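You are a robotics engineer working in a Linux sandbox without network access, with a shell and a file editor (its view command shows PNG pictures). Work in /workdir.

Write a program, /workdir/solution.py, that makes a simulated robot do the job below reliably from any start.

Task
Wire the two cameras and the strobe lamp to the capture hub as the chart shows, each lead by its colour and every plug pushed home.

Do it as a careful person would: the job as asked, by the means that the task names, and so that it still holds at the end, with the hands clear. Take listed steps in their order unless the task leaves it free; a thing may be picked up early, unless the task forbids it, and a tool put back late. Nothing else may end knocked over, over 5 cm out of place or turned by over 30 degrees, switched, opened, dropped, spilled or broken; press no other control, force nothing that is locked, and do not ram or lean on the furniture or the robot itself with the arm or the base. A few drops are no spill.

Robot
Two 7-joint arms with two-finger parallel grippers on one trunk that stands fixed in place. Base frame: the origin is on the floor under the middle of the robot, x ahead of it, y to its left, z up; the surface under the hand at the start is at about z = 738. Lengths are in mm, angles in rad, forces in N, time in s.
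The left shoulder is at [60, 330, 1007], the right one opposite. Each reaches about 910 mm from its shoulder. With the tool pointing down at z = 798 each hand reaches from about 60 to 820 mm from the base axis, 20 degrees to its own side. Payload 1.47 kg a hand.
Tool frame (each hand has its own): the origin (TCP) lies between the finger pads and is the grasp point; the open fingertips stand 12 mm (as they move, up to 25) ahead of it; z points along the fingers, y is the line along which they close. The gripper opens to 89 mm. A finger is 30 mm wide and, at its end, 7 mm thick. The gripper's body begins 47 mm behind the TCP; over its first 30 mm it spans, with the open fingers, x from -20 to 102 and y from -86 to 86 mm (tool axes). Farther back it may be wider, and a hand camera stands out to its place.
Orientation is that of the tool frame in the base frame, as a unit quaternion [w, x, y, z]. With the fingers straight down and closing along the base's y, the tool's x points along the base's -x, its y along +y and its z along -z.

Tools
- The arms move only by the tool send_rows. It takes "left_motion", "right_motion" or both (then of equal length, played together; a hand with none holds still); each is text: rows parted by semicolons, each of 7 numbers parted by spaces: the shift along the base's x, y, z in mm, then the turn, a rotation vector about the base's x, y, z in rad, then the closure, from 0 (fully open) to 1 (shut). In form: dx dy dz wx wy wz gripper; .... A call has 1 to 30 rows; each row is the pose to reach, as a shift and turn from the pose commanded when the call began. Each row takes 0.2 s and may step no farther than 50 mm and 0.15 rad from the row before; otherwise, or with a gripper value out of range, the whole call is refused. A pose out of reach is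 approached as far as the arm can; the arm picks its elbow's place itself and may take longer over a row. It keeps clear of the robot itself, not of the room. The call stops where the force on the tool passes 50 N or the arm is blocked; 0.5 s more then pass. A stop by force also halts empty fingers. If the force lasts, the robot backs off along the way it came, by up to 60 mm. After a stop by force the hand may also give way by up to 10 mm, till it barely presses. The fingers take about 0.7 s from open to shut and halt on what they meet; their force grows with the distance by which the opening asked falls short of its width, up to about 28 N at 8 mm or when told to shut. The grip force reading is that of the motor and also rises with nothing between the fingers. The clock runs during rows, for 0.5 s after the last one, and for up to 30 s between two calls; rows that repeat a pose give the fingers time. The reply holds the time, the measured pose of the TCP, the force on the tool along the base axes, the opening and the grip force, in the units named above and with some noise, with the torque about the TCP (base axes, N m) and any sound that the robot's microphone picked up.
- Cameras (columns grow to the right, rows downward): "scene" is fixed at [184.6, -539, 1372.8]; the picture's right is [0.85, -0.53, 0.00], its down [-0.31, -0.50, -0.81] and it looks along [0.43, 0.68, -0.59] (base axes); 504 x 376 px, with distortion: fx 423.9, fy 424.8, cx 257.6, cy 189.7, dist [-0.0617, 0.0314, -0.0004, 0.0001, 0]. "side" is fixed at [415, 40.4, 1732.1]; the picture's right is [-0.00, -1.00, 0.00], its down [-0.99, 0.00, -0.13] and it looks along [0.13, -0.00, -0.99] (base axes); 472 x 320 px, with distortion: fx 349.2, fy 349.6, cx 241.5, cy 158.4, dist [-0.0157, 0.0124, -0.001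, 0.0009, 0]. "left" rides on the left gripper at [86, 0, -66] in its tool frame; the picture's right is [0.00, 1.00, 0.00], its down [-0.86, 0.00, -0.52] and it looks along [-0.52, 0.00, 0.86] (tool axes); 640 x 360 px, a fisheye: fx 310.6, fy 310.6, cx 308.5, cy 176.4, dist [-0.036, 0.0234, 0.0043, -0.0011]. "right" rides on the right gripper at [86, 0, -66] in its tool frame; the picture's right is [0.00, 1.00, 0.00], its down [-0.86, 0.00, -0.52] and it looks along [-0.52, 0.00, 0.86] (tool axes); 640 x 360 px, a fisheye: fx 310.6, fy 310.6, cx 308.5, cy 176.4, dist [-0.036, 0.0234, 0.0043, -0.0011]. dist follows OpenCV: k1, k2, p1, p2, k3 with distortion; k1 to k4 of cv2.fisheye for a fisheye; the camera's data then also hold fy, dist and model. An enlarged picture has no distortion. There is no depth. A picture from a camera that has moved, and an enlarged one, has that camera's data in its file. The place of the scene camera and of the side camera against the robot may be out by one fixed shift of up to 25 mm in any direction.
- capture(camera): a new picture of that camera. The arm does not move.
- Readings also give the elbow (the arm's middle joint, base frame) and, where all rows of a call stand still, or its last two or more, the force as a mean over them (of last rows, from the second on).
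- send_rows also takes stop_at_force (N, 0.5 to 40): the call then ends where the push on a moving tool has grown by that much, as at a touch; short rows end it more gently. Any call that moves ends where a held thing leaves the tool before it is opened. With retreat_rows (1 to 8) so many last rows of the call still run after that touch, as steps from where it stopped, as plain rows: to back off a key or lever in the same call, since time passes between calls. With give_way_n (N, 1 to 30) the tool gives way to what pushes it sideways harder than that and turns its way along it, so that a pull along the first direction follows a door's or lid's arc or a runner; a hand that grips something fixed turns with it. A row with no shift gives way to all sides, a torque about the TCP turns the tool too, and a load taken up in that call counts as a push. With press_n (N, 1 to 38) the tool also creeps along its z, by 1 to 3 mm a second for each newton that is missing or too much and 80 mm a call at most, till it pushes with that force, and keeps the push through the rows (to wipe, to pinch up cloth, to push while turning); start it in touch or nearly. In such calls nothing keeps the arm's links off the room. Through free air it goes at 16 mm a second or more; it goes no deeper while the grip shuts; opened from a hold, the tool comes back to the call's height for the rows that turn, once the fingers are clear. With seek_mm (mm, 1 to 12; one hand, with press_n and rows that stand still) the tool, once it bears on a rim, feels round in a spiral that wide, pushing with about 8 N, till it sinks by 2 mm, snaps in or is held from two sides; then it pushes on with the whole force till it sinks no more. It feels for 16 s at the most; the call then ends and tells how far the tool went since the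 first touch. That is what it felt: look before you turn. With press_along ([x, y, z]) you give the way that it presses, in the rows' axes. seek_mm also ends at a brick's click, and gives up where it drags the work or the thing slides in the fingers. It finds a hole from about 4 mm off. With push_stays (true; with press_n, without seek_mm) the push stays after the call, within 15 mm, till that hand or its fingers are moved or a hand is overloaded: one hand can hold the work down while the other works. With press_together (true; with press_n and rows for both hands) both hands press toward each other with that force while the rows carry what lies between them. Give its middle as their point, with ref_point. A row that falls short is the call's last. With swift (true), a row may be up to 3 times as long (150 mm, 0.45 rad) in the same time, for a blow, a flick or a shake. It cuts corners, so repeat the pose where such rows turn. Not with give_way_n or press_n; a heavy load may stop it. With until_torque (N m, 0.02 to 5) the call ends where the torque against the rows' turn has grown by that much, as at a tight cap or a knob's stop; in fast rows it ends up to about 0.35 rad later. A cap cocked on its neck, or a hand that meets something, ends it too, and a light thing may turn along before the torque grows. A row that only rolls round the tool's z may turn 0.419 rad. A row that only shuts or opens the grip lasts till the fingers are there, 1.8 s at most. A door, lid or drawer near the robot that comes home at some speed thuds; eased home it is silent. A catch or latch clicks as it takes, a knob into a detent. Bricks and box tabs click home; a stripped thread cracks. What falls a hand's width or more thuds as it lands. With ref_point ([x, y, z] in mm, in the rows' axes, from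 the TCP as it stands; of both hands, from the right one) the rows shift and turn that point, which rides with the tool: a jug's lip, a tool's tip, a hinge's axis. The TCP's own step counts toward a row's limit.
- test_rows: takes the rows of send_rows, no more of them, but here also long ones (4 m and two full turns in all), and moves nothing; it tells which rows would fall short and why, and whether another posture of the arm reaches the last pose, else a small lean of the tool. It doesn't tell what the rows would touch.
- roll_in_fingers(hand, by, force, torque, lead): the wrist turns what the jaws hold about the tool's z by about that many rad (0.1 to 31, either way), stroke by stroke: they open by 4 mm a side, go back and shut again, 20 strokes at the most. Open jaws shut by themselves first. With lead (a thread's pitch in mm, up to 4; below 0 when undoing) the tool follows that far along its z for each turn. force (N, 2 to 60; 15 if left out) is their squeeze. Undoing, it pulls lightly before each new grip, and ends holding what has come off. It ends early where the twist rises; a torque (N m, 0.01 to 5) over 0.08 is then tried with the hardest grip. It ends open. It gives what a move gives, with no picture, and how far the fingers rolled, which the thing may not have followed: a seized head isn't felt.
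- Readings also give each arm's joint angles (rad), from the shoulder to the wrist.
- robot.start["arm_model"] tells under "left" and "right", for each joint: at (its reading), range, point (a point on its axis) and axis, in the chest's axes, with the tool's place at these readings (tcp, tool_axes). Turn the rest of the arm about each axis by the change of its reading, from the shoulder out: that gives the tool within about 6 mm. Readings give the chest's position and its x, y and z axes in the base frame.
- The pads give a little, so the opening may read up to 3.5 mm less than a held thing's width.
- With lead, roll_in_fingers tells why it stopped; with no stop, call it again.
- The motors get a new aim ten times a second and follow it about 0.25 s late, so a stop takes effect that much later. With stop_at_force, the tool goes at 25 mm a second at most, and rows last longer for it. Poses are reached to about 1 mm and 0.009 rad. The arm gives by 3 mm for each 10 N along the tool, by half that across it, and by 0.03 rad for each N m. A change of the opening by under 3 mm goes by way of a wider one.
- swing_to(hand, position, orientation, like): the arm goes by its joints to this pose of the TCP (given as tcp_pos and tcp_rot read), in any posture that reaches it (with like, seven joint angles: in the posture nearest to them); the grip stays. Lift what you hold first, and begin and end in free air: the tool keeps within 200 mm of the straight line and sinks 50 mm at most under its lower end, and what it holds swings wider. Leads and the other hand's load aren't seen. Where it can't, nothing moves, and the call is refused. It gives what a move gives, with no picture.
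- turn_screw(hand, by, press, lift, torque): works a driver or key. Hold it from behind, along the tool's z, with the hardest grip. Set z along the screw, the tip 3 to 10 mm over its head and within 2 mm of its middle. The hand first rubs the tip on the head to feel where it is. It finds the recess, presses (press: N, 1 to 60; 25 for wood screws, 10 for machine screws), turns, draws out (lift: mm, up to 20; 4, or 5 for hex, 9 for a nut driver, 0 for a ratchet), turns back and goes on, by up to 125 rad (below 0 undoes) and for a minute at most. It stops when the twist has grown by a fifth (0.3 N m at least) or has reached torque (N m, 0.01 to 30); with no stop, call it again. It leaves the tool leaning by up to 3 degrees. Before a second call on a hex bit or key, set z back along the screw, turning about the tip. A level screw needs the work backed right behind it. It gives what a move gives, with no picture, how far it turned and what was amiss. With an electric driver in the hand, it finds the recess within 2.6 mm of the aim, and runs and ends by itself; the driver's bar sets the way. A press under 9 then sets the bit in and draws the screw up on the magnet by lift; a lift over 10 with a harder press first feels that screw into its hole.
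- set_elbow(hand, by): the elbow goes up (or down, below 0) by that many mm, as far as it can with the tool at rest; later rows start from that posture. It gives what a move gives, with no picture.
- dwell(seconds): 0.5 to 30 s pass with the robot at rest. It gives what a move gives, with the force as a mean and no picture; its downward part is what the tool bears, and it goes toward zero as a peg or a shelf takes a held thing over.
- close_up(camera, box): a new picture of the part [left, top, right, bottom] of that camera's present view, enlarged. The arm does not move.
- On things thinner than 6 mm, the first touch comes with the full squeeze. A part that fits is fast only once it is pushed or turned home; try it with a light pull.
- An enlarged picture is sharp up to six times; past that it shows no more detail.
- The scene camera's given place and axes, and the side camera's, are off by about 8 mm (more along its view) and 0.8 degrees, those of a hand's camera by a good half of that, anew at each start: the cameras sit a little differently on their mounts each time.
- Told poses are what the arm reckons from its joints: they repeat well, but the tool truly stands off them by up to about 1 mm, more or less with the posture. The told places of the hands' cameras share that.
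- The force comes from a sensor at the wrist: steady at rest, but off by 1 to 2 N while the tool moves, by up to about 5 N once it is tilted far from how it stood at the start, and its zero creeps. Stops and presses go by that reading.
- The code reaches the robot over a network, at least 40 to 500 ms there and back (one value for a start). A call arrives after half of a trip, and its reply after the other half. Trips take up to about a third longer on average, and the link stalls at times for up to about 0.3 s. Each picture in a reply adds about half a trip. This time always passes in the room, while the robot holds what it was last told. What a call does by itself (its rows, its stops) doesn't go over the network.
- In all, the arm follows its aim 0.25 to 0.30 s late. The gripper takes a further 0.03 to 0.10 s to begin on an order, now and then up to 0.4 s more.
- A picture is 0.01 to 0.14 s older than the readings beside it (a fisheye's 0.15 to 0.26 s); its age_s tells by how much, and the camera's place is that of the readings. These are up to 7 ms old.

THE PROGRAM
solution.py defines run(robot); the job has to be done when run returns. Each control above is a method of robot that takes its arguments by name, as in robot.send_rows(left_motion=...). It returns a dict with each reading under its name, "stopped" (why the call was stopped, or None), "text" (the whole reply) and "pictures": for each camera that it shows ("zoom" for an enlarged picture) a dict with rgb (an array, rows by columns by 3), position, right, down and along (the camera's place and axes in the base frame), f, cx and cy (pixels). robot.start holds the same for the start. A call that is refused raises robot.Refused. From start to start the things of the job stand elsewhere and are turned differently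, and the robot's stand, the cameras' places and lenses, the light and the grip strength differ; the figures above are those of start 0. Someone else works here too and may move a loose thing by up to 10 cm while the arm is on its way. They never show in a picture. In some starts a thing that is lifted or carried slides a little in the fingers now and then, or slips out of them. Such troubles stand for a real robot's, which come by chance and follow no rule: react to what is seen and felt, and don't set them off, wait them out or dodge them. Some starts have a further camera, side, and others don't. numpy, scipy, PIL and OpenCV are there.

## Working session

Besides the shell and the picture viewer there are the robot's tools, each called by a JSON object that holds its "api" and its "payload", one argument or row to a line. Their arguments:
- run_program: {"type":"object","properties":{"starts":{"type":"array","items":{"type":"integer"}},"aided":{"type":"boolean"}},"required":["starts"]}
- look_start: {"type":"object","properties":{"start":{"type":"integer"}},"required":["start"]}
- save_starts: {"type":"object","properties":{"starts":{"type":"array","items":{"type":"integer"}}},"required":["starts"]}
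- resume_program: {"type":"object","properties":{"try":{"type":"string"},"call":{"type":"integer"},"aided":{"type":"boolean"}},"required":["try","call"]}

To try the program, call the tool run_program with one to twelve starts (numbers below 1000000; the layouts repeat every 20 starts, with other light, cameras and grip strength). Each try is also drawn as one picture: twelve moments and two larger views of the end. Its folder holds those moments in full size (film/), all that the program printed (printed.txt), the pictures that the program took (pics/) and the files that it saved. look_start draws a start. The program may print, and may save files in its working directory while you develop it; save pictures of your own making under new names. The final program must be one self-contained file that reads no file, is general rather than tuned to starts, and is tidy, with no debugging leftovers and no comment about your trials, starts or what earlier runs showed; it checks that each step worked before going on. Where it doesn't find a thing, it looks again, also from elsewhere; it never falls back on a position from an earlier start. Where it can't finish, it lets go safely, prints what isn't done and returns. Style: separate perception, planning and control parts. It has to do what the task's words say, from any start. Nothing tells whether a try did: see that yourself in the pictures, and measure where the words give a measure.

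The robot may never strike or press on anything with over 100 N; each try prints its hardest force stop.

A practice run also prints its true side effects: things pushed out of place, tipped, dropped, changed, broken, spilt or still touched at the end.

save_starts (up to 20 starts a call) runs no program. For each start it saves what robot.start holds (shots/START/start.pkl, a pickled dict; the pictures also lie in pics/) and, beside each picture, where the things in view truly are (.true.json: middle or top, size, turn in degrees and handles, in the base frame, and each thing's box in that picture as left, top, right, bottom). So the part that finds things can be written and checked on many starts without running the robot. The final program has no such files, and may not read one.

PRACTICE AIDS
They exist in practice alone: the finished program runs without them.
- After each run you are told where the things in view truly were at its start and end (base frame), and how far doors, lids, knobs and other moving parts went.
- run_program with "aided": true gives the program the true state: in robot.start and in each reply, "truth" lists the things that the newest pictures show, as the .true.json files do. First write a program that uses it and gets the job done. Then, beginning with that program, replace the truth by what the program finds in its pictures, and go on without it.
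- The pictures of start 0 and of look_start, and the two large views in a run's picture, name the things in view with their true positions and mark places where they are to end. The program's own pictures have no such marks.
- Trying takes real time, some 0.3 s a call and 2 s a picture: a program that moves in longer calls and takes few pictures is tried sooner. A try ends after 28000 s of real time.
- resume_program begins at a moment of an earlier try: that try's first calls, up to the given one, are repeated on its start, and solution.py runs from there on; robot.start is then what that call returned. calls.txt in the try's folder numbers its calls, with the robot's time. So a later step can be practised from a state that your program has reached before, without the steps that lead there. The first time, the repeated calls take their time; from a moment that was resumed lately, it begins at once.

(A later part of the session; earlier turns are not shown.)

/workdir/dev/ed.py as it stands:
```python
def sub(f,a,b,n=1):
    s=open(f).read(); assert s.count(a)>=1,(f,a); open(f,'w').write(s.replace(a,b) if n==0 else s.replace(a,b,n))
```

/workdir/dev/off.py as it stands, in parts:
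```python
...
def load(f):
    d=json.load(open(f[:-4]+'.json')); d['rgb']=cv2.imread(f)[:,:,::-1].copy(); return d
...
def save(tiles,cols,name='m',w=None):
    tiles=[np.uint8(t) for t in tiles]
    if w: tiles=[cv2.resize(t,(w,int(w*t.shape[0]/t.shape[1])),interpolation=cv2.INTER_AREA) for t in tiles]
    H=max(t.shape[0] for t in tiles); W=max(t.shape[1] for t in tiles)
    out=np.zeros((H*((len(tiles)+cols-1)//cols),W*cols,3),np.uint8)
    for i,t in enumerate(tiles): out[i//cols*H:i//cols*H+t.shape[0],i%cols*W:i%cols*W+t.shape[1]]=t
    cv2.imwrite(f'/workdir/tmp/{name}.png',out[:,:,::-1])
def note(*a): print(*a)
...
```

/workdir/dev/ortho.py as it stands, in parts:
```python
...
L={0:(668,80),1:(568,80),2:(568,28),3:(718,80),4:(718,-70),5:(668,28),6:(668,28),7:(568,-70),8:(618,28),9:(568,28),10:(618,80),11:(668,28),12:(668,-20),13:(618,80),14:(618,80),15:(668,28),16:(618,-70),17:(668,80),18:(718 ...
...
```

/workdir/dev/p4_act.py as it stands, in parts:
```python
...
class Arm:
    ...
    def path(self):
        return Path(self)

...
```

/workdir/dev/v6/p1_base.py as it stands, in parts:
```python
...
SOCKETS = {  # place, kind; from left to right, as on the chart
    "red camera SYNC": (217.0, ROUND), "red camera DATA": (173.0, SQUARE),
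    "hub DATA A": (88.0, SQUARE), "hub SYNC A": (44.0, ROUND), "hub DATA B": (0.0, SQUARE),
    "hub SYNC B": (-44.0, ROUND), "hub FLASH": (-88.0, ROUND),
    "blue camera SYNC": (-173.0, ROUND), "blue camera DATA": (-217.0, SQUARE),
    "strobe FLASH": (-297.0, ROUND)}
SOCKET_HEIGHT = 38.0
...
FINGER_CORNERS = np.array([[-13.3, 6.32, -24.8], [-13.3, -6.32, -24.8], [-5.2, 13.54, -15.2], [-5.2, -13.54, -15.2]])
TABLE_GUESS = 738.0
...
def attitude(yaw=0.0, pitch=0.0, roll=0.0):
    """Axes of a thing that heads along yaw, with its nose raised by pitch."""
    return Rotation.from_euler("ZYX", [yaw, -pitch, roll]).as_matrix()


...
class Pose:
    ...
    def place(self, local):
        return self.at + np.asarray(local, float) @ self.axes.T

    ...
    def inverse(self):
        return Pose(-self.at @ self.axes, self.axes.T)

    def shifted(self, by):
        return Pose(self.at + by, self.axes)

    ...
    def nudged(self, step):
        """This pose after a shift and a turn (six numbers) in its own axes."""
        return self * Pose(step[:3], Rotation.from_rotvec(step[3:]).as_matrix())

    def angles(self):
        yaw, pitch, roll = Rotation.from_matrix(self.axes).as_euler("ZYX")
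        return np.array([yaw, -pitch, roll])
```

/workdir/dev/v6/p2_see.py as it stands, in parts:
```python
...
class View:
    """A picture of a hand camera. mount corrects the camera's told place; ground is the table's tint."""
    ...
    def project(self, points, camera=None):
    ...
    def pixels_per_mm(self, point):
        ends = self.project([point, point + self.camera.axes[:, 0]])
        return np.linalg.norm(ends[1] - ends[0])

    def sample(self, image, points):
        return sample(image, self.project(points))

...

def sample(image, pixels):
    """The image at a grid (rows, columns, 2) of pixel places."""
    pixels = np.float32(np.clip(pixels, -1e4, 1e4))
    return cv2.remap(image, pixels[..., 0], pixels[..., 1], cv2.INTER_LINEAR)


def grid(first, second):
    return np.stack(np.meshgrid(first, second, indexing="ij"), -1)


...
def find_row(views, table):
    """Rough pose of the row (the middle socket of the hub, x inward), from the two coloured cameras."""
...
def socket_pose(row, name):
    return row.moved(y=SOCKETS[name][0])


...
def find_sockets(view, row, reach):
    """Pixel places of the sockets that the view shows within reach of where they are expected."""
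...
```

```bash
cd /workdir/runs/024_start1018; head -40 log.txt | cut -c1-220; echo; grep -h "^rig\|^table" ../024_start10*/log.txt | cut -c1-160
```

```text
swing left [ 0.4 -0.3 -0.6  2.2 -0.2  1.1 -2.6]
swing right [ 1.1 -0.6 -1.1  2.2 -0.6  1.3 -2.2]
TROUBLE the sockets are not found
TROUBLE the sockets are not found
TROUBLE the sockets are not found
TROUBLE the sockets are not found
TROUBLE the sockets are not found
TROUBLE the sockets are not found
TROUBLE the sockets are not found
TROUBLE the sockets are not found
TROUBLE the sockets are not found
TROUBLE the sockets are not found
TROUBLE the sockets are not found
TROUBLE the sockets are not found
TROUBLE the sockets are not found
TROUBLE the sockets are not found
TROUBLE the sockets are not found
TROUBLE the sockets are not found
TROUBLE the sockets are not found
TROUBLE the sockets are not found
TROUBLE the sockets are not found
TROUBLE the sockets are not found
table left [534.9 172.4 740. ] [534.9 171.9 764.4] [-1.5  1.4  5.1]
rig left [3, 4, 2] [-4.2 -2.6 -3.6] [0.3 0.3 0.2] [719.3 -19.4 777.6] 0.04
FIND green [(array([-63., 178.]), 15), (array([-48., 127.]), 15)]
 study red camera DATA : left [-65.1 179.2   7.2] [18.4 -0.1 -0.4] 0.99 skew 0.0 back 21.0 p 0.00 open 29 lev 2.0 land None 0.0
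 down [-0.3 -0.2  0.1] [0.2 0.1 0. ]
 closed 17.3 [0.4 0.2 0.3]
 dragged [-186.  212.  -38.] [ 0.1 -0.1  0.5] 16.7
FIND green [(array([-165.,  232.]), 45), (array([-48., 123.]), 8)]
 study hub DATA A : left [-48.5 125.9   7.2] [10.8 -0.1 -0.4] 1.0 skew 0.0 back 21.0 p 0.00 open 24 lev 2.0 land None 46.88
 study hub DATA A : left [-48.8 125.7   7. ] [10.7 -0.1 -0.3] 0.99 skew 0.0 back 21.0 p 0.00 open 24 lev 2.0 land None 37.0
 down [ 0.3  0.5 -0.2] [0.5 0.1 0.3]
 closed 17.3 [0.1 0.  0.3]
 dragged [-196.  152.  -38.] [ 0.2  0.2 -0. ] 17.3
FIND green [(array([-166.,  229.]), 15), (array([-174.,  151.]), 0)]
FIND red [(array([-46.,  78.]), -15), (array([-62.,   5.]), -30)]
 study hub SYNC A : left [-64.5   7.    6.9] [-29.2   0.3  -1.7] 0.98 skew 0.0 back 21.0 p 0.05 open 27 lev 2.0 land None 0.0
 down [-0.3 -0.6 -0.5] [0.5 0.2 0.1]
 closed 14.8 [0.5 0.3 0.3]

table right [576.6 -55.5 740.3] [576.6 -54.7 764.5] [-0.9 -0.5  2.4]
rig right [2, 4, 3] [ 3.9 -3.2 -6.6] [ 0.2 -0.7  0.1] [718.7  80.6 777.8] 0.1
table left [534.1 209.9 739.6] [533.9 209.9 764.4] [-1.4  1.1  4. ]
rig left [3, 3, 3] [  1.4   0.  -13. ] [-0.1 -0.1 -0.1] [718.1  79.9 777.6] 0.0
table right [580.   -9.2 739.1] [580.3  -9.4 763.4] [-0.9 -1.2  3.8]
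rig right [2, 3, 3] [ 1.  -0.3 -9.2] [ 0.2  0.2 -0.2] [618.3  80.8 776.6] -0.03
table left [581.7 216.4 739.8] [581.9 216.1 764.4] [-1.9  1.   4.2]
rig left [2, 4, 2] [6.8 4.3 6.1] [-0.   0.1  0.4] [619.5  80.4 777.6] -0.11
table right [630.5 -38.3 740.2] [631.2 -38.6 764.5] [-1.  -0.9  3. ]
rig right [2, 4, 3] [-6.7  0.6 -7. ] [-0.2 -0.1  0.1] [668.6  29.7 777.7] 0.1
table left [632.6 153.  739.9] [633.1 152.8 764.1] [-1.3  0.1  2.7]
rig left [2, 4, 2] [-6.7 -5.8 -1.8] [0.  0.  0.1] [669.2  29.3 777.4] 0.09
table right [ 595.  -216.3  739. ] [ 595.  -216.1  764.2] [-1.5 -0.9  4.1]
rig right [2, 4, 3] [4.8 3.1 9. ] [-0.3  0.  -0. ] [668.7 -20.2 777.3] 0.03
table left [604.6 110.3 741.3] [605.3 110.4 764.2] [-1.8  1.2  3.7]
rig left [2, 3, 2] [-2.  -3.5 -8. ] [ 0.1  0.  -0.3] [669.6 -19.3 777.6] -0.13
table right [566.4 -70.1 740.3] [566.6 -70.1 764.5] [-1.1 -1.1  2.5]
rig right [2, 4, 3] [-4.7 -3.7 -0.6] [0.1 0.2 0.2] [618.9  79.8 777.7] -0.03
table left [575.7 221.1 739.5] [575.9 220.4 763.4] [-0.7  0.8  2.7]
rig left [3, 4, 2] [-2.4 -0.1 -2.3] [ 0.1  0.4 -0.1] [618.2  81.1 776.8] 0.02
table right [ 482.7 -119.8  739.9] [ 482.7 -119.7  764.4] [-1.5 -1.3  4.5]
rig right [2, 4, 3] [ 0.9  3.4 -2.9] [ 0.  -0.3 -0.3] [619.   80.  777.6] -0.04
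table left [574.9 210.8 740.4] [575.5 210.2 764.8] [-1.1  0.7  3.3]
rig left [3, 4, 2] [ 6.4 -0.1  5.3] [-0.1 -0.2  0.1] [618.8  80.7 778.1] -0.13
table right [630.2 -69.6 740. ] [630.5 -69.2 764. ] [-2.3 -1.3  5.9]
rig right [2, 4, 3] [1.8 5.1 4.7] [-0.1 -0.3 -0.6] [668.4  30.3 777.3] 0.02
table left [484.5 161.3 740.3] [484.9 160.7 764.4] [-0.6  0.1  2.8]
rig left [2, 4, 2] [ 8.4  4.7 -1.4] [-0.1  0.2 -0.1] [668.8  31.  777.7] -0.03
table right [ 568.2 -219.   739.6] [ 568.6 -218.8  764.1] [-1.3 -0.8  4.6]
rig right [2, 4, 3] [ 2.7 -1.8 -3.1] [-0.4 -0.   0.4] [618.1 -69.  777.3] 0.09
table left [433.9 122.3 738.8] [433.8 121.9 764. ] [-2.6  2.6  8.5]
rig left [3, 4, 3] [0.9 0.5 3.5] [ 0.  -0.2  0.2] [617.6 -69.9 777.1] -0.06
table right [604.9 -69.1 740. ] [604.7 -69.1 764.8] [-1.5 -1.4  3.7]
rig right [2, 3, 3] [-3.5  1.5 11.6] [ 0.3  0.6 -0.4] [669.   80.8 778. ] -0.03
table left [633.8 143.6 739. ] [633.9 144.1 764.4] [-1.3  0.6  4.3]
rig left [3, 4, 3] [ 1.3  2.6 -4. ] [0.2 0.2 0.2] [669.6  79.7 777.5] 0.13
table left [534.9 172.4 740. ] [534.9 171.9 764.4] [-1.5  1.4  5.1]
rig left [3, 4, 2] [-4.2 -2.6 -3.6] [0.3 0.3 0.2] [719.3 -19.4 777.6] 0.04
rig right [2, 2, 3] [-5.3 -5.1 -5.4] [ 0.1  0.2 -0. ] [702.1 -19.4 795.6] 0.13
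table right [ 582.2 -151.3  740.5] [ 581.9 -151.2  764.5] [-1.5 -1.   3.2]
rig right [2, 4, 3] [-1.7  2.8 -9. ] [ 0.  -0.4 -0.4] [618.5 -69.4 777.8] 0.07
table left [438.3  23.4 741.2] [438.1  23.2 764.5] [-1.5  2.3  7.4]
rig left [3, 4, 3] [ 1.  -3.2 -1.4] [-0.1  0.2  0.6] [618.7 -70.6 778.1] -0.02
```

View /workdir/runs/024_start1018/film.png

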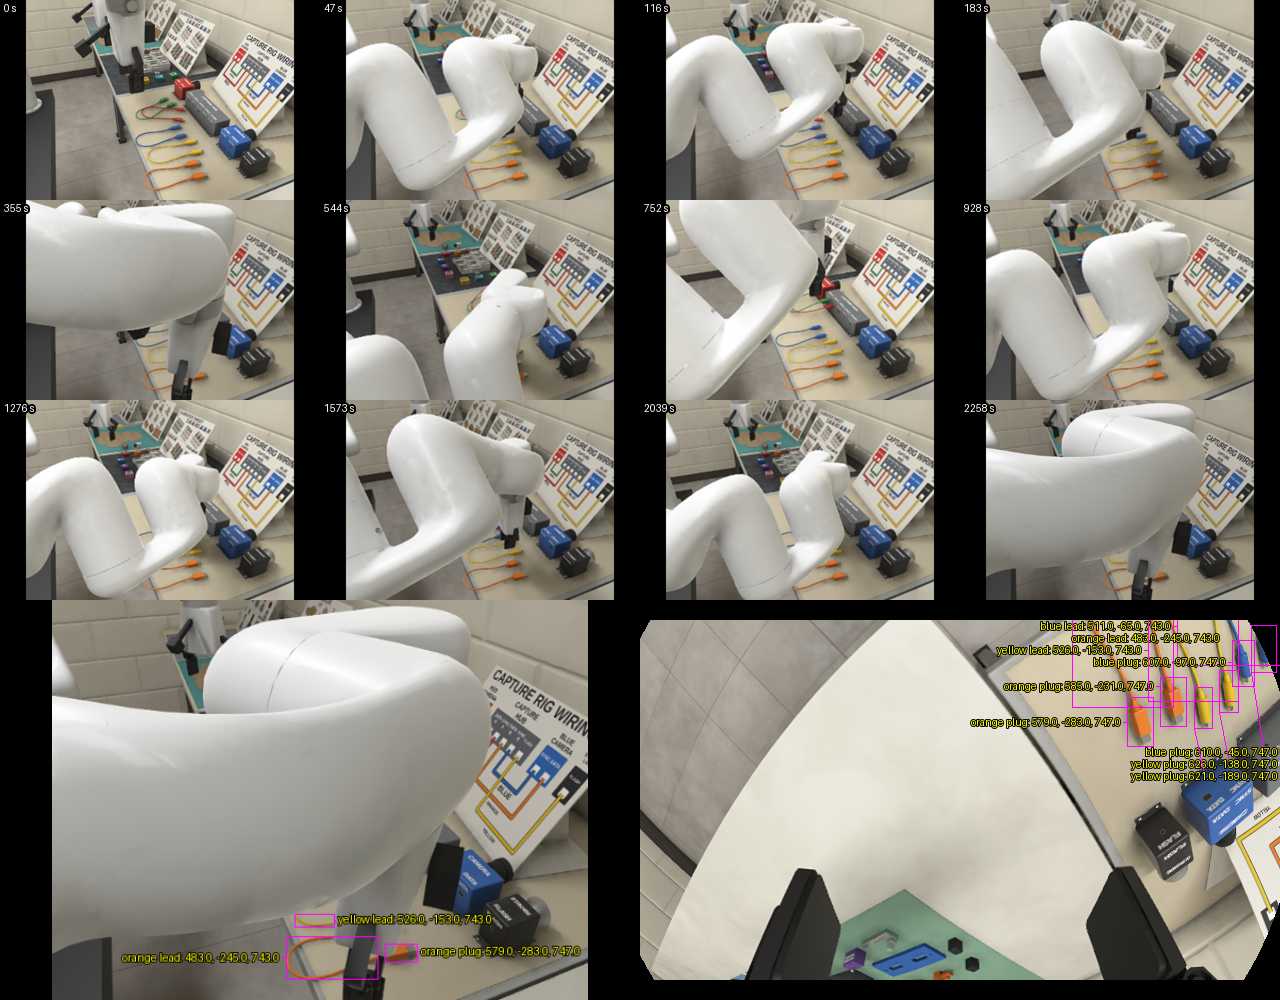

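```bash
cd /workdir/dev; cat > t_cal18.py <<'EOF'
from off import *
run='024_start1018'
files=sorted(f for f in glob.glob(f'/workdir/runs/{run}/pics/*.png'))
files=sorted(files,key=lambda f:int(os.path.basename(f).split('_')[0]))
print([os.path.basename(f) for f in files[:14]])
first=[View(load(f)) for f in files if os.path.basename(f) in('000_left.png','000_right.png')]
row=find_row(first,TABLE_GUESS); print(row.at)
zs=[f for f in files if 'zoom' in f][:6]
true=Pose(np.array([718.,-20,778]),np.eye(3))
T=[]
for f in zs:
    v=View(load(f)); im=np.uint8(v.rgb).copy()
    for n in SOCKETS:
        for r,c in ((row,(255,0,255)),(true,(0,255,0))):
            cv2.circle(im,tuple(np.int32(v.project(socket_pose(r,n).at)).tolist()),5,c,2)
    s=find_sockets(v,row,18.)
    for n,u in s.items(): cv2.drawMarker(im,tuple(np.int32(u).tolist()),(255,255,0),cv2.MARKER_CROSS,16,2)
    print(os.path.basename(f),v.rgb.shape,v.told.at,list(s))
    T.append(im)
save(T,3,w=480)
EOF
python3 t_cal18.py; grep -n "rig right\|sockets are" ../runs/024_start1018/log.txt | tail -4
```

```text
['000_left.png', '000_right.png', '000_scene.png', '000_side.png', '009_zoom.png', '012_zoom.png', '014_zoom.png', '016_zoom.png', '019_zoom.png', '021_zoom.png', '023_zoom.png', '026_zoom.png', '028_zoom.png', '030_zoom.png']
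[724.67 -20.95 776.  ]
009_zoom.png (640, 640, 3) [ 448.3 -170.9  911.7] []
012_zoom.png (640, 640, 3) [ 588.7 -191.6  901.3] []
014_zoom.png (640, 640, 3) [ 527.8 -161.3  981.5] ['blue camera SYNC']
016_zoom.png (640, 640, 3) [ 508.5 -131.4  906.6] ['blue camera SYNC']
019_zoom.png (640, 640, 3) [ 578.  -221.6  941.6] ['blue camera SYNC']
021_zoom.png (640, 640, 3) [ 547.9 -101.2  941.8] ['hub SYNC B']
22:TROUBLE the sockets are not found
80:TROUBLE the sockets are not found
81:TROUBLE the sockets are not found
82:rig right [2, 2, 3] [-5.3 -5.1 -5.4] [ 0.1  0.2 -0. ] [702.1 -19.4 795.6] 0.13
```

View /workdir/tmp/m.png

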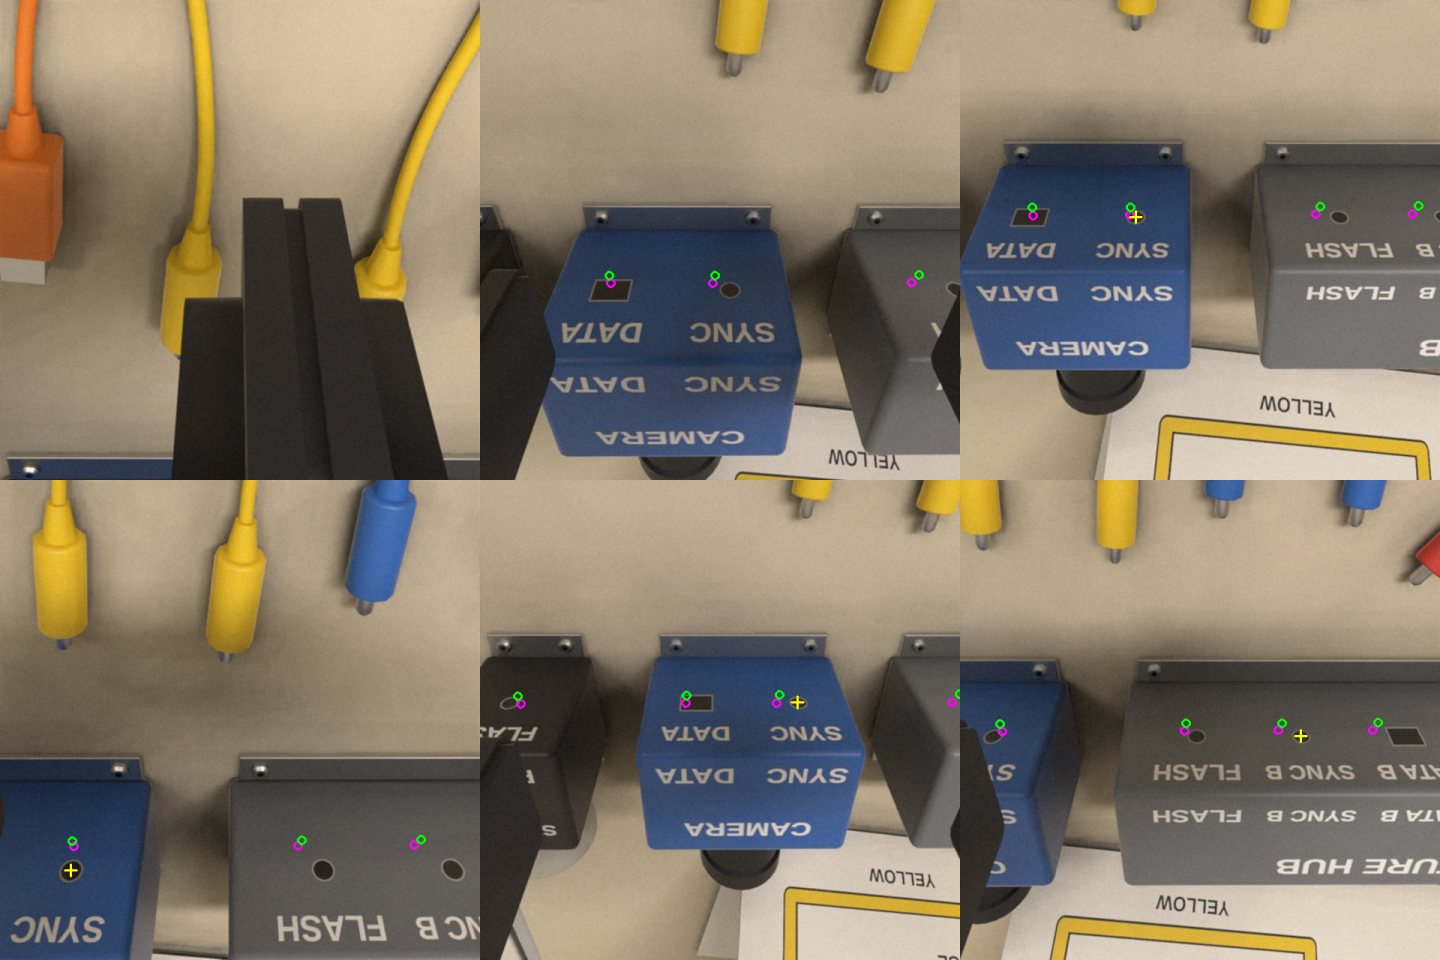

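```bash
cd /workdir/dev; cat > t_mounts.py <<'EOF'
import glob,re,numpy as np
np.set_printoptions(suppress=True,precision=2,linewidth=200)
M={}
for f in sorted(glob.glob('/workdir/runs/*/log.txt'))+sorted(glob.glob('/workdir/runs/*/printed.txt')):
    for l in open(f):
        m=re.match(r'rig (\w+) \[.*?\] \[(.*?)\] \[(.*?)\] \[(.*?)\]',l)
        if m: M[(re.search(r'start(\d+)',f).group(1),m.group(1))]=np.r_[np.fromstring(m.group(2),sep=' '),np.fromstring(m.group(3),sep=' ')]
A=np.array(list(M.values())); print(len(A),'std',A.std(0),'min',A.min(0),'max',A.max(0))
print(np.sort(A[:,2]))
EOF
python3 t_mounts.py
cat > t_cal18b.py <<'EOF'
from off import *
run='024_start1018'
files=sorted(glob.glob(f'/workdir/runs/{run}/pics/*.png'),key=lambda f:int(os.path.basename(f).split('_')[0]))
zs=[f for f in files if 'zoom' in f][:6]
true=Pose(np.array([718.,-20,778]),np.eye(3))
for dz in range(0,36,5):
    print(dz,[len(find_sockets(View(load(f),np.array([0,0,dz,0,0,0.])),true,18.)) for f in zs[1:]])
m=np.array([0,0,20,0,0,0.])
S=[(v,find_sockets(v,true,18.)) for v in (View(load(f),m) for f in zs[1:])]
def mis(x):
    return np.concatenate([(v.project([socket_pose(true,n).at for n in p],v.told.nudged(x))-list(p.values())).ravel() for v,p in S if p])
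r=least_squares(mis,m); print(r.x[:3],np.degrees(r.x[3:]),np.abs(r.fun).max())
EOF
python3 t_cal18b.py; cat ../runs/024_start1018/pics/009_zoom.json; cat ../runs/024_start1018/pics/000_right.json
```

```text
114 std [3.33 2.98 5.77 0.23 0.25 0.26] min [ -6.7  -6.8 -13.   -0.8  -0.7  -0.7] max [ 9.7  7.1 13.4  0.8  0.9  0.8]
[-13.   -12.8  -11.9  -11.3  -10.8  -10.4  -10.1   -9.5   -9.3   -9.2   -9.1   -9.    -9.    -8.1   -8.1   -8.    -8.    -7.9   -7.8   -7.7   -7.2   -7.1   -7.    -6.8   -6.7   -6.6   -6.5   -5.8
  -5.8   -5.4   -5.4   -5.1   -5.1   -4.    -4.    -3.63  -3.6   -3.6   -3.3   -3.1   -2.9   -2.7   -2.5   -2.5   -2.3   -2.2   -1.8   -1.8   -1.8   -1.4   -1.4   -1.4   -1.4   -1.4   -0.8   -0.7
  -0.7   -0.6   -0.6   -0.4   -0.4   -0.     0.2    0.4    0.5    0.5    0.6    0.7    0.8    1.     1.4    1.5    1.5    1.6    1.63   1.7    1.9    2.     2.1    2.3    2.3    2.5    3.1    3.2
   3.5    3.6    3.6    3.7    3.9    4.     4.1    4.1    4.5    4.7    4.9    4.9    5.     5.1    5.3    5.7    6.1    6.1    6.2    6.5    6.6    7.1    7.1    7.2    8.3    8.5    9.     9.5
  11.6   13.4 ]
0 [1, 2, 2, 2, 3]
5 [2, 3, 3, 2, 3]
10 [2, 3, 3, 3, 4]
15 [2, 3, 3, 3, 4]
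20 [2, 3, 3, 2, 4]
25 [2, 3, 3, 2, 3]
30 [2, 3, 3, 2, 3]
35 [2, 2, 2, 2, 2]
[-7.54  0.26 18.73] [ 0.11  0.62 -0.29] 0.7966252970870471
{"position": [448.3, -170.9, 911.7], "right": [0.0004, 1.0, -0.0003], "down": [0.8565, -0.0003, 0.5162], "along": [0.5162, -0.0004, -0.8565], "f": 993.4, "cx": 319.8, "cy": 98.4, "age_s": 0.245}{"position": [327.0, -206.6, 1135.2], "right": [0.0003, 1.0, 0.0004], "down": [0.8557, -0.0004, 0.5176], "along": [0.5176, 0.0001, -0.8557], "f": 310.6, "cx": 308.5, "cy": 176.4, "fy": 310.6, "dist": [-0.036, 0.0234, 0.0043, -0.0011], "model": "fisheye", "age_s": 0.244}
```

```bash
cd /workdir/dev; grep -n "def find_finger_corners" -A 52 p2_see.py; grep -n "def see_fingers" -B2 -A 52 p4_act.py; ls ../shots | head -3; ls ../runs | wc -l; nproc
```

```text
171:def find_finger_corners(view, hand):
172-    """Pixel places of the FINGER_CORNERS of the shut hand against the table, or None."""
173-    cell, half, reach = 0.08, 20, 190
174-    span = (np.arange(-reach, reach) + 0.5) * cell
175-    light = cv2.GaussianBlur(view.rgb.max(-1), (0, 0), 0.7)
176-    edge = np.zeros((2 * half, 2 * half), np.float32)
177-    edge[half - 5:half, :half], edge[half:half + 5, :half] = 1, -1
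178-    corners = hand.place(FINGER_CORNERS)
179-    scales = np.array([view.pixels_per_mm(corner) for corner in corners])
180-    scores = []
181-    for pixel, scale, side in zip(view.project(corners), scales, np.sign(FINGER_CORNERS[:, 1]).astype(int)):
182-        patch = sample(light, pixel + grid(span, span)[..., ::-1] * scale)
183-        top, flank = (cv2.matchTemplate(patch, kernel[:, ::side] / (5 * half), cv2.TM_CCORR).clip(0)
184-                      for kernel in (edge, edge.T[::-1, ::-1]))
185-        scores.append(np.sqrt(top * flank))
186-    together = sum(np.sqrt(ndimage.maximum_filter(score, 45)) for score in scores)
187-    cells = grid(*[np.arange(len(together))] * 2).reshape(-1, 2)
188-    near = np.abs(cells - cells[ndimage.uniform_filter(together, 15).argmax()]).max(1) < 25
189-    scores = np.reshape(scores, (len(corners), -1)) * near
190-    if scores.max(1).min() < 15:
191-        return None
192-    return view.project(corners) + (cells[scores.argmax(1), ::-1] + half - reach) * cell * scales[:, None]
193-
194-
195-def fit_rig(fingers, sightings, row, table=None):
196-    """The camera's mount and the row's pose that best explain what was seen.
197-
198-    fingers is (view, corners, their pixels); sightings is [(view, {socket: pixel})].
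199-    """
200-    def unpack(x):
201-        return x[:6], Pose(row.at + x[6:9], attitude(row.angles()[0] + x[9]))
202-
203-    def misfit(x):
204-        mount, fitted = unpack(x)
205-        view, corners, pixels = fingers
206-        errors = [mount / [5, 5, 5, 0.006, 0.006, 0.006], x[6:9] / 30, [fitted.angles()[0] / 0.004],
207-                  (view.project(corners, view.told.nudged(mount)) - pixels).ravel() / (0.0006 * view.focal[0])]
208-        for view, pixels in sightings:
209-            seen = view.project([socket_pose(fitted, name).at for name in pixels], view.told.nudged(mount))
210-            errors.append((seen - list(pixels.values())).ravel() / (0.002 * view.focal[0]))
211-        if table is not None:
212-            errors.append([(fitted.at[2] - SOCKET_HEIGHT - table) / 0.25])
213-        return np.concatenate(errors)
214-
215-    return unpack(least_squares(misfit, np.zeros(10), loss="soft_l1", x_scale="jac").x)
216-
217-
218-# ---- plugs ----
219-
220-def rings(*sections):
221-    """Corners of a twelve-sided solid of revolution with these (x, radius) sections."""
222-    turn = np.arange(12) * np.pi / 6
223-    return np.vstack([np.stack([np.full(12, x), r * np.cos(turn), r * np.sin(turn)], -1) for x, r in sections])
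202-            arm.ground = table_tint(arm.first_view, row)
203-
204:    def see_fingers(self, arm):
205-        for back, aside in itertools.product((190.0, 230.0), (0.0, -30.0, -60.0)):
206-            along = WORK_MIDDLE[arm.hand] + aside * SIDE[arm.hand]
207-            self.travel(arm, view_pose(arm.hand, self.row.place([-back, along, 70.0])), 0.0)
208-            view = arm.look_at(arm.pose.place(FINGER_CORNERS.mean(0)), 66)
209-            pixels = find_finger_corners(view, arm.pose)
210-            if pixels is not None:
211-                return view, arm.pose.place(FINGER_CORNERS), pixels
212-        raise Trouble("the camera does not show the fingertips")
213-
214-    def see_sockets(self, arm):
215-        sightings = []
216-        for back, aside, up in ((50, 20, 60), (110, -10, 140), (130, -40, 65), (60, 50, 100), (90, -70, 100)):
217-            along = WORK_MIDDLE[arm.hand] + aside * SIDE[arm.hand]
218-            self.travel(arm, view_pose(arm.hand, self.row.place([-back, along, up])), FULL_OPENING)
219-            view = arm.look_at(self.row.place([0, along, 0]), 190 if up > 80 else 170)
220-            pixels = find_sockets(view, self.row, 18.0)
221-            if len(pixels) > 1:
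222-                sightings.append((view, pixels))
223-            if len(sightings) == 3:
224-                return sightings
225-        raise Trouble("the sockets are not found")
226-
227-    def feel_table(self, arm, row):
228-        spot = clear_spot(self.survey(arm), row, WORK_MIDDLE[arm.hand])
229-        touch = view_pose(arm.hand, spot + SHUT_REACH * UP)
230-        self.travel(arm, touch.shifted(80 * UP), 0.0)
231-        arm.follow(arm.path().to(touch.shifted(3 * UP), 25))
232-        free = arm.force[2]
233-        for depth in (5.0, 2.0, 2.0):
234-            arm.follow(arm.path().by(-depth * UP, 2).hold().hold(), pressing=True)
235-            if arm.force[2] - free > 2:
236-                note("table", arm.hand, spot, arm.pose.at, arm.force)
237-                return min(arm.pose.place([x, 0, -SHUT_REACH])[2] for x in (-13.5, 13.5))
238-        return None
239-
240-    def calibrate(self, arm):
241-        """Measures the camera's mount and the row by sight, and the table's height by touch."""
242-        fingers, sightings = self.see_fingers(arm), self.see_sockets(arm)
243-        arm.mount, row = fit_rig(fingers, sightings, self.row)
244-        arm.mount, arm.row = fit_rig(fingers, sightings, self.row, self.feel_table(arm, row))
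245-        note("rig", arm.hand, [len(s[1]) for s in sightings], arm.mount[:3], np.degrees(arm.mount[3:]), arm.row.at, np.degrees(arm.row.angles()[0]))
246-        self.row = arm.row
247-
248-
249-@dataclass
250-class Pick:
251-    """A loose plug on the table, and how an arm is to take it for a socket."""
252-    arm: Arm
253-    name: str
254-    plug: Pose
255-    clutter: Clutter
256-    grasp: Grasp
0
1
10
91
2
```

```bash
cd /workdir/dev; python3 - <<'EOF'
from ed import sub
s=open('p2_see.py').read()
a=s.index('def find_finger_corners'); b=s.index('# ---- plugs ----')
new='''def match_corners(view, corners):
    """How strongly the finger corners show near these places, all shifted alike, and their pixel places."""
    cell, half, reach = 0.08, 20, 230
    span = (np.arange(-reach, reach) + 0.5) * cell
    light = cv2.GaussianBlur(view.rgb.max(-1), (0, 0), 0.7)
    edge = np.zeros((2 * half, 2 * half), np.float32)
    edge[half - 5:half, :half], edge[half:half + 5, :half] = 1, -1
    scales = np.array([view.pixels_per_mm(corner) for corner in corners])
    scores = []
    for pixel, scale, side in zip(view.project(corners), scales, np.sign(FINGER_CORNERS[:, 1]).astype(int)):
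        patch = sample(light, pixel + grid(span, span)[..., ::-1] * scale, cv2.BORDER_REPLICATE)
        top, flank = (cv2.matchTemplate(patch, kernel[:, ::side] / (5 * half), cv2.TM_CCORR).clip(0)
                      for kernel in (edge, edge.T[::-1, ::-1]))
        scores.append(np.sqrt(top * flank))
    together = sum(np.sqrt(ndimage.maximum_filter(score, 45)) for score in scores)
    cells = grid(*[np.arange(len(together))] * 2).reshape(-1, 2)
    near = np.abs(cells - cells[ndimage.uniform_filter(together, 15).argmax()]).max(1) < 25
    scores = np.reshape(scores, (len(corners), -1)) * near
    return scores.max(1), view.project(corners) + (cells[scores.argmax(1), ::-1] + half - reach) * cell * scales[:, None]


def find_finger_corners(view, corners):
    """Pixel places of the shut hand's FINGER_CORNERS, or None. The camera may sit nearer or farther than told."""
    matches = [match_corners(view, corners + farther * view.camera.axes[:, 2]) for farther in range(-24, 25, 12)]
    strengths, pixels = max(matches, key=lambda match: np.sqrt(match[0]).sum())
    return pixels if strengths.min() > 15 else None


def fit_rig(fingers, sightings, row, table=None):
    """The camera's mount and the row's pose that explain what was seen and felt; None where none do.

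    fingers is (view, corners, their pixels); sightings is [(view, {socket: pixel})].
    """
    def unpack(x):
        return x[:6], Pose(row.at + x[6:9], attitude(row.angles()[0] + x[9]))

    def misfit(x):
        mount, fitted = unpack(x)
        view, corners, pixels = fingers
        errors = [mount / [5, 5, 9, 0.006, 0.006, 0.006], x[6:9] / 30, [fitted.angles()[0] / 0.004],
                  (view.project(corners, view.told.nudged(mount)) - pixels).ravel() / (0.0006 * view.focal[0])]
        for view, pixels in sightings:
            seen = view.project([socket_pose(fitted, name).at for name in pixels], view.told.nudged(mount))
            errors.append((seen - list(pixels.values())).ravel() / (0.002 * view.focal[0]))
        if table is not None:
            errors.append([(fitted.at[2] - SOCKET_HEIGHT - table) / 0.25])
        return np.concatenate(errors)

    fit = least_squares(misfit, np.zeros(10), loss="soft_l1", x_scale="jac")
    note("   misfit", np.abs(fit.fun[10:18]).max(), np.sort(np.abs(fit.fun[18:]))[-3:])
    return unpack(fit.x) if np.abs(fit.fun[10:]).max() < 1e9 else None


'''
open('p2_see.py','w').write(s[:a]+new+s[b:])
sub('p2_see.py','''def sample(image, pixels):
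    """The image at a grid (rows, columns, 2) of pixel places."""
    pixels = np.float32(np.clip(pixels, -1e4, 1e4))
    return cv2.remap(image, pixels[..., 0], pixels[..., 1], cv2.INTER_LINEAR)''','''def sample(image, pixels, border=cv2.BORDER_CONSTANT):
    """The image at a grid (rows, columns, 2) of pixel places."""
    pixels = np.float32(np.clip(pixels, -1e4, 1e4))
    return cv2.remap(image, pixels[..., 0], pixels[..., 1], cv2.INTER_LINEAR, borderMode=border)''')
EOF
cat > calset.py <<'EOF'
from off import *
from ortho import L
st=pickle.load(open('/workdir/shots/0/start.pkl','rb'))
def hand_pose(r,h):
    w,x,y,z=r[h+'_tcp_rot']; return Pose(np.array(r[h+'_tcp_pos'],float),Rotation.from_quat([x,y,z,w]).as_matrix()@np.diag([-1.,1,-1]))
CAM=hand_pose(st,'right').inverse()*View(st['pictures']['right']).told
def cases(pattern):
    seen=set()
    for run in sorted(glob.glob('/workdir/runs/'+pattern),reverse=True):
        s=int(re.search(r'start(\d+)',run).group(1))
        if s in seen: continue
        files=sorted(glob.glob(run+'/pics/*.png'),key=lambda f:int(os.path.basename(f).split('_')[0]))
        if not os.path.exists(run+'/pics/000_left.png'): continue
        got=set()
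        for i,f in enumerate(files):
            if 'zoom' not in f: continue
            d=json.load(open(f[:-4]+'.json'))
            face,hub=L[s%20]
            if abs(d['f']-993)<25 and abs(d['position'][2]-912)<12 and abs(d['position'][0]-(face-276))<25 and all('zoom' in g for g in files[i+1:i+4]):
                h='left' if d['position'][1]>hub else 'right'
                if h in got: continue
                got.add(h); seen.add(s)
                zs=list(itertools.takewhile(lambda g:'zoom' in g,files[i+1:i+6]))
                yield s,h,run,f,zs
if __name__=='__main__':
    print(CAM.at,CAM.axes)
    C=list(cases('0[12]*')); print(len(C)); pickle.dump(C,open('/workdir/tmp/calcases.pkl','wb'))
EOF
python3 calset.py
```

```text
[-86.8  -0.4  65.5] [[ 0.    0.86  0.52]
 [ 1.   -0.   -0.  ]
 [-0.    0.52 -0.86]]
131
```

```bash
cd /workdir/dev; cat > t_cal.py <<'EOF'
"""calibration on saved pictures, with the told camera place falsified so that the total error is large"""
from calset import *
C=pickle.load(open('/workdir/tmp/calcases.pkl','rb'))
part,parts,mode=int(sys.argv[1]),int(sys.argv[2]),sys.argv[3]
rng=np.random.default_rng(part)
MIS=[]
def note(*a): MIS.append(a[1:])
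def falsify(d,err):
    d=dict(d); v=View(d); t=v.told*Pose(err[:3],Rotation.from_rotvec(err[3:]).as_matrix()).inverse()
    d['position']=t.at; d['right'],d['down'],d['along']=t.axes.T; return d
def calibrate(run,f,zs,err,row_err):
    first=[View(load(run+f'/pics/000_{h}.png')) for h in('left','right')]
    row=find_row(first,TABLE_GUESS)
    if row is None: return 'no row'
    row=row.shifted(row_err)
    corners=(View(load(f)).told*CAM.inverse()).place(FINGER_CORNERS)
    v=View(falsify(load(f),err)); px=find_finger_corners(v,corners)
    if px is None: return 'no fingers'
    fingers=(v,corners,px); mount,_=fit_rig(fingers,[],row); S=[]
    for z in zs:
        v=View(falsify(load(z),err),mount); p=SOCK(v,row)
        if len(p)>1: S.append((v,p))
        if len(S)==3: break
    if len(S)<3: return f'sockets {len(S)}'
    m,r=fit_rig(fingers,S,row)
    m2,r2=fit_rig(fingers,S,row,739.6)
    return m,r,m2,r2,[len(p) for _,p in S]
SOCK=lambda v,row: find_sockets(v,row,18.)
for s,h,run,f,zs in C[part::parts]:
    true=np.array([*L[s%20],778.]); true[1]+=2*(true[1]==28)
    MIS.clear(); r=calibrate(run,f,zs,np.zeros(6),np.zeros(3))
    if mode=='big' and not isinstance(r,str):
        total=np.r_[rng.uniform(-12,12,2),rng.choice([-1,1])*rng.uniform(15,28)]
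        MIS.clear(); r=calibrate(run,f,zs,np.r_[total-r[2][:3],0,0,0],np.r_[rng.uniform(-8,8,2),0])
    if isinstance(r,str): print(s,h,'FAIL',r,MIS); continue
    print(s,h,r[4],'mount',r[2][:3],'row',r[1].at-true,r[3].at-true,'mis',np.array([MIS[0][0],MIS[1][0],MIS[1][1][-1],MIS[2][0],MIS[2][1][-1]]),flush=True)
EOF
(OMP_NUM_THREADS=1 timeout 550 python3 t_cal.py 0 2 plain > ../tmp/c0.txt 2>&1 & OMP_NUM_THREADS=1 timeout 550 python3 t_cal.py 1 2 plain > ../tmp/c1.txt 2>&1; wait); cat ../tmp/c0.txt ../tmp/c1.txt > ../tmp/c.txt; wc -l ../tmp/c.txt; grep -v mount ../tmp/c.txt | cut -c1-200; grep "^1018" ../tmp/c.txt
cat > calsum.py <<'EOF'
import re,sys,numpy as np
np.set_printoptions(suppress=True,precision=2,linewidth=200)
R=[];Ls=[]
for l in open(sys.argv[1]):
    if 'mount' in l:
        g=re.findall(r'\[(.*?)\]',l); R.append(np.concatenate([np.fromstring(x,sep=' ') for x in g[1:]])); Ls.append(l)
R=np.array(R); print(len(R)); print('mean',R.mean(0)); print('std ',R.std(0)); print('min ',R.min(0)); print('max ',R.max(0))
for i in sorted(set(np.argsort(-R[:,-5:].max(1))[:6])|set(np.argsort(-np.abs(R[:,3:6]).max(1))[:3])): print(Ls[i].strip())
EOF
python3 calsum.py ../tmp/c.txt
```

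```text
16 ../tmp/c.txt
   misfit 0.8520432172632153 []
   misfit 1.091352935913023 [0.33 0.34 0.5 ]
   misfit 1.2692153501378136 [0.39 0.43 0.51]
Traceback (most recent call last):
  File "/workdir/dev/t_cal.py", line 36, in <module>
IndexError: list index out of range
   misfit 1.1366358578260776 []
   misfit 1.4348922969203917 [0.21 0.34 0.4 ]
   misfit 1.8342670083467674 [0.8  0.86 2.69]
Traceback (most recent call last):
  File "/workdir/dev/t_cal.py", line 36, in <module>
IndexError: list index out of rangeTraceback (most recent call last):
  File "/workdir/dev/calsum.py", line 6, in <module>
    g=re.findall(r'\[(.*?)\]',l); R.append(np.concatenate([np.fromstring(x,sep=' ') for x in g[1:]])); Ls.append(l)
                                                           ~~~~~~~~~~~~~^^^^^^^^^^^
ValueError: string or file could not be read to its end due to unmatched data
```

```bash
cd /workdir/dev; sed -i 's/^def note(\*a): MIS.append(a\[1:\])/import off; off.note=lambda *a: MIS.append(a[1:])/' t_cal.py
cat > runcal.sh <<'EOF'
cd /workdir/dev
(OMP_NUM_THREADS=1 timeout 560 python3 t_cal.py 0 2 $1 > ../tmp/c0.txt 2>&1 & OMP_NUM_THREADS=1 timeout 560 python3 t_cal.py 1 2 $1 > ../tmp/c1.txt 2>&1; wait); cat ../tmp/c0.txt ../tmp/c1.txt > ../tmp/c_$1.txt; wc -l ../tmp/c_$1.txt; grep -v "mount \[" ../tmp/c_$1.txt | cut -c1-200 | head -30; grep "^1018" ../tmp/c_$1.txt; python3 calsum.py ../tmp/c_$1.txt
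EOF
time sh runcal.sh plain
```

```text
131 ../tmp/c_plain.txt
201 right FAIL sockets 2 [(np.float64(1.2416815679214852), array([], dtype=float64))]
118 right FAIL sockets 2 [(np.float64(1.228335417445411), array([], dtype=float64))]
113 right FAIL sockets 2 [(np.float64(0.7755446055246747), array([], dtype=float64))]
108 right FAIL sockets 2 [(np.float64(1.1424426102537595), array([], dtype=float64))]
1001 left FAIL sockets 2 [(np.float64(0.740854042390422), array([], dtype=float64))]
220 left FAIL sockets 2 [(np.float64(13.316310262903569), array([], dtype=float64))]
118 left FAIL sockets 2 [(np.float64(1.6762378952423453), array([], dtype=float64))]
110 left FAIL no fingers []
108 left FAIL sockets 2 [(np.float64(0.4380115158235331), array([], dtype=float64))]
3 left FAIL sockets 1 [(np.float64(0.9642222278261665), array([], dtype=float64))]
12 left FAIL sockets 2 [(np.float64(1.3732726964540498), array([], dtype=float64))]
18 left FAIL sockets 2 [(np.float64(1.2159427352997791), array([], dtype=float64))]
1018 right [2, 3, 3] mount [-7.02  0.31 19.6 ] row [ 0.65 -0.1  -0.59] [ 0.56 -0.09 -0.43] mis [2.1  3.15 0.86 3.09 0.93]
1018 left [3, 4, 2] mount [-4.11 -1.55 -3.58] row [1.73 0.62 0.56] [ 2.17  0.67 -0.21] mis [1.38 1.46 1.89 1.86 2.11]
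119
mean [ 0.69  0.47 -0.41  0.99  0.69  0.23  1.24  0.66 -0.27  1.55  1.8   0.72  1.89  0.99]
std  [3.25 2.69 6.38 0.76 0.85 0.69 0.83 0.84 0.18 2.15 2.07 0.43 1.99 0.64]
min  [ -7.02  -7.08 -11.82  -0.75  -1.75  -1.58  -0.94  -1.65  -0.55   0.22   0.24   0.15   0.38   0.23]
max  [ 9.19  5.4  19.6   2.97  2.27  1.81  3.43  2.28  0.52 11.85 12.98  3.65 11.67  3.7 ]
1001 right [2, 2, 2] mount [-1.58  0.92 -6.08] row [ 2.17  0.46 -0.8 ] [ 1.91  0.56 -0.42] mis [9.57 9.44 0.15 9.89 0.23]
220 right [2, 3, 3] mount [-4.19 -0.16 -5.1 ] row [1.46 1.71 0.6 ] [ 2.07  1.49 -0.35] mis [11.46 10.25  0.53  8.37  0.55]
205 right [2, 4, 3] mount [4.19 1.48 4.34] row [ 1.23  0.45 -0.72] [ 1.03  0.51 -0.43] mis [11.85 10.51  0.34 11.09  0.45]
1017 left [3, 4, 3] mount [ 1.    3.11 -3.98] row [ 2.21 -0.57 -0.69] [ 2.06 -0.59 -0.43] mis [9.13 9.43 0.58 9.97 0.55]
1000 left [3, 3, 2] mount [-1.48 -1.38 -5.9 ] row [2.97 0.3  0.36] [ 3.43  0.46 -0.35] mis [11.7  12.98  1.35 11.67  1.26]
228 left [3, 4, 3] mount [ 1.05  4.3  -2.47] row [2.79 2.27 0.1 ] [ 2.97  2.28 -0.31] mis [0.52 0.77 1.8  0.66 1.65]
202 left [2, 4, 3] mount [3.45 3.21 2.81] row [2.46 1.49 1.22] [ 3.18  1.23 -0.07] mis [0.7  0.93 1.47 1.07 1.33]
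113 left [2, 4, 3] mount [-0.25  1.07 -9.78] row [-0.14 -0.55  0.58] [ 0.32 -0.43 -0.3 ] mis [8.89 8.97 0.43 8.39 0.66]
real	1m23.286s
user	2m25.841s
sys	0m3.835s
```

```bash
cd /workdir/dev; cat > t_fing.py <<'EOF'
from calset import *
import off; off.note=lambda *a: None
C=pickle.load(open('/workdir/tmp/calcases.pkl','rb'))
T=[]
for s,h,run,f,zs in C:
    if (s,h) in {(1001,'right'),(220,'right'),(220,'left'),(205,'right'),(1017,'left'),(1000,'left'),(113,'left'),(110,'left')}:
        v=View(load(f)); corners=(v.told*CAM.inverse()).place(FINGER_CORNERS)
        im=np.uint8(np.clip(255*(v.rgb/255)**0.6,0,255)).copy()
        ms=[match_corners(v,corners+d*v.camera.axes[:,2]) for d in range(-24,25,12)]
        print(s,h,[np.round(m[0]).astype(int).tolist() for m in ms])
        st,px=max(ms,key=lambda m:np.sqrt(m[0]).sum())
        for u in px: cv2.circle(im,tuple(np.int32(np.round(u)).tolist()),3,(255,0,255),-1)
        c=np.int32(px.mean(0)); T.append(im[max(c[1]-130,0):c[1]+130,max(c[0]-180,0):c[0]+180])
save(T,4)
EOF
python3 t_fing.py
```

```text
1017 left [[92, 86, 10, 10], [89, 84, 38, 26], [86, 81, 36, 23], [83, 77, 34, 21], [79, 75, 33, 8]]
1001 right [[93, 81, 15, 10], [89, 79, 43, 45], [86, 75, 39, 43], [83, 72, 38, 41], [80, 70, 25, 39]]
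1000 left [[48, 2, 65, 7], [46, 56, 62, 22], [44, 53, 59, 19], [43, 51, 57, 15], [40, 49, 55, 10]]
220 right [[100, 96, 12, 5], [97, 92, 49, 60], [95, 89, 52, 58], [91, 87, 51, 57], [88, 84, 40, 55]]
220 left [[55, 61, 8, 23], [53, 60, 52, 22], [51, 58, 51, 19], [50, 56, 49, 15], [49, 12, 46, 13]]
205 right [[85, 69, 47, 15], [83, 66, 41, 45], [79, 64, 38, 43], [76, 61, 30, 40], [73, 59, 9, 6]]
113 left [[4, 55, 30, 54], [22, 53, 2, 54], [19, 52, 41, 53], [17, 51, 39, 52], [16, 50, 37, 50]]
110 left [[13, 51, 2, 27], [13, 50, 42, 24], [12, 48, 40, 22], [12, 46, 39, 20], [12, 44, 37, 8]]
```

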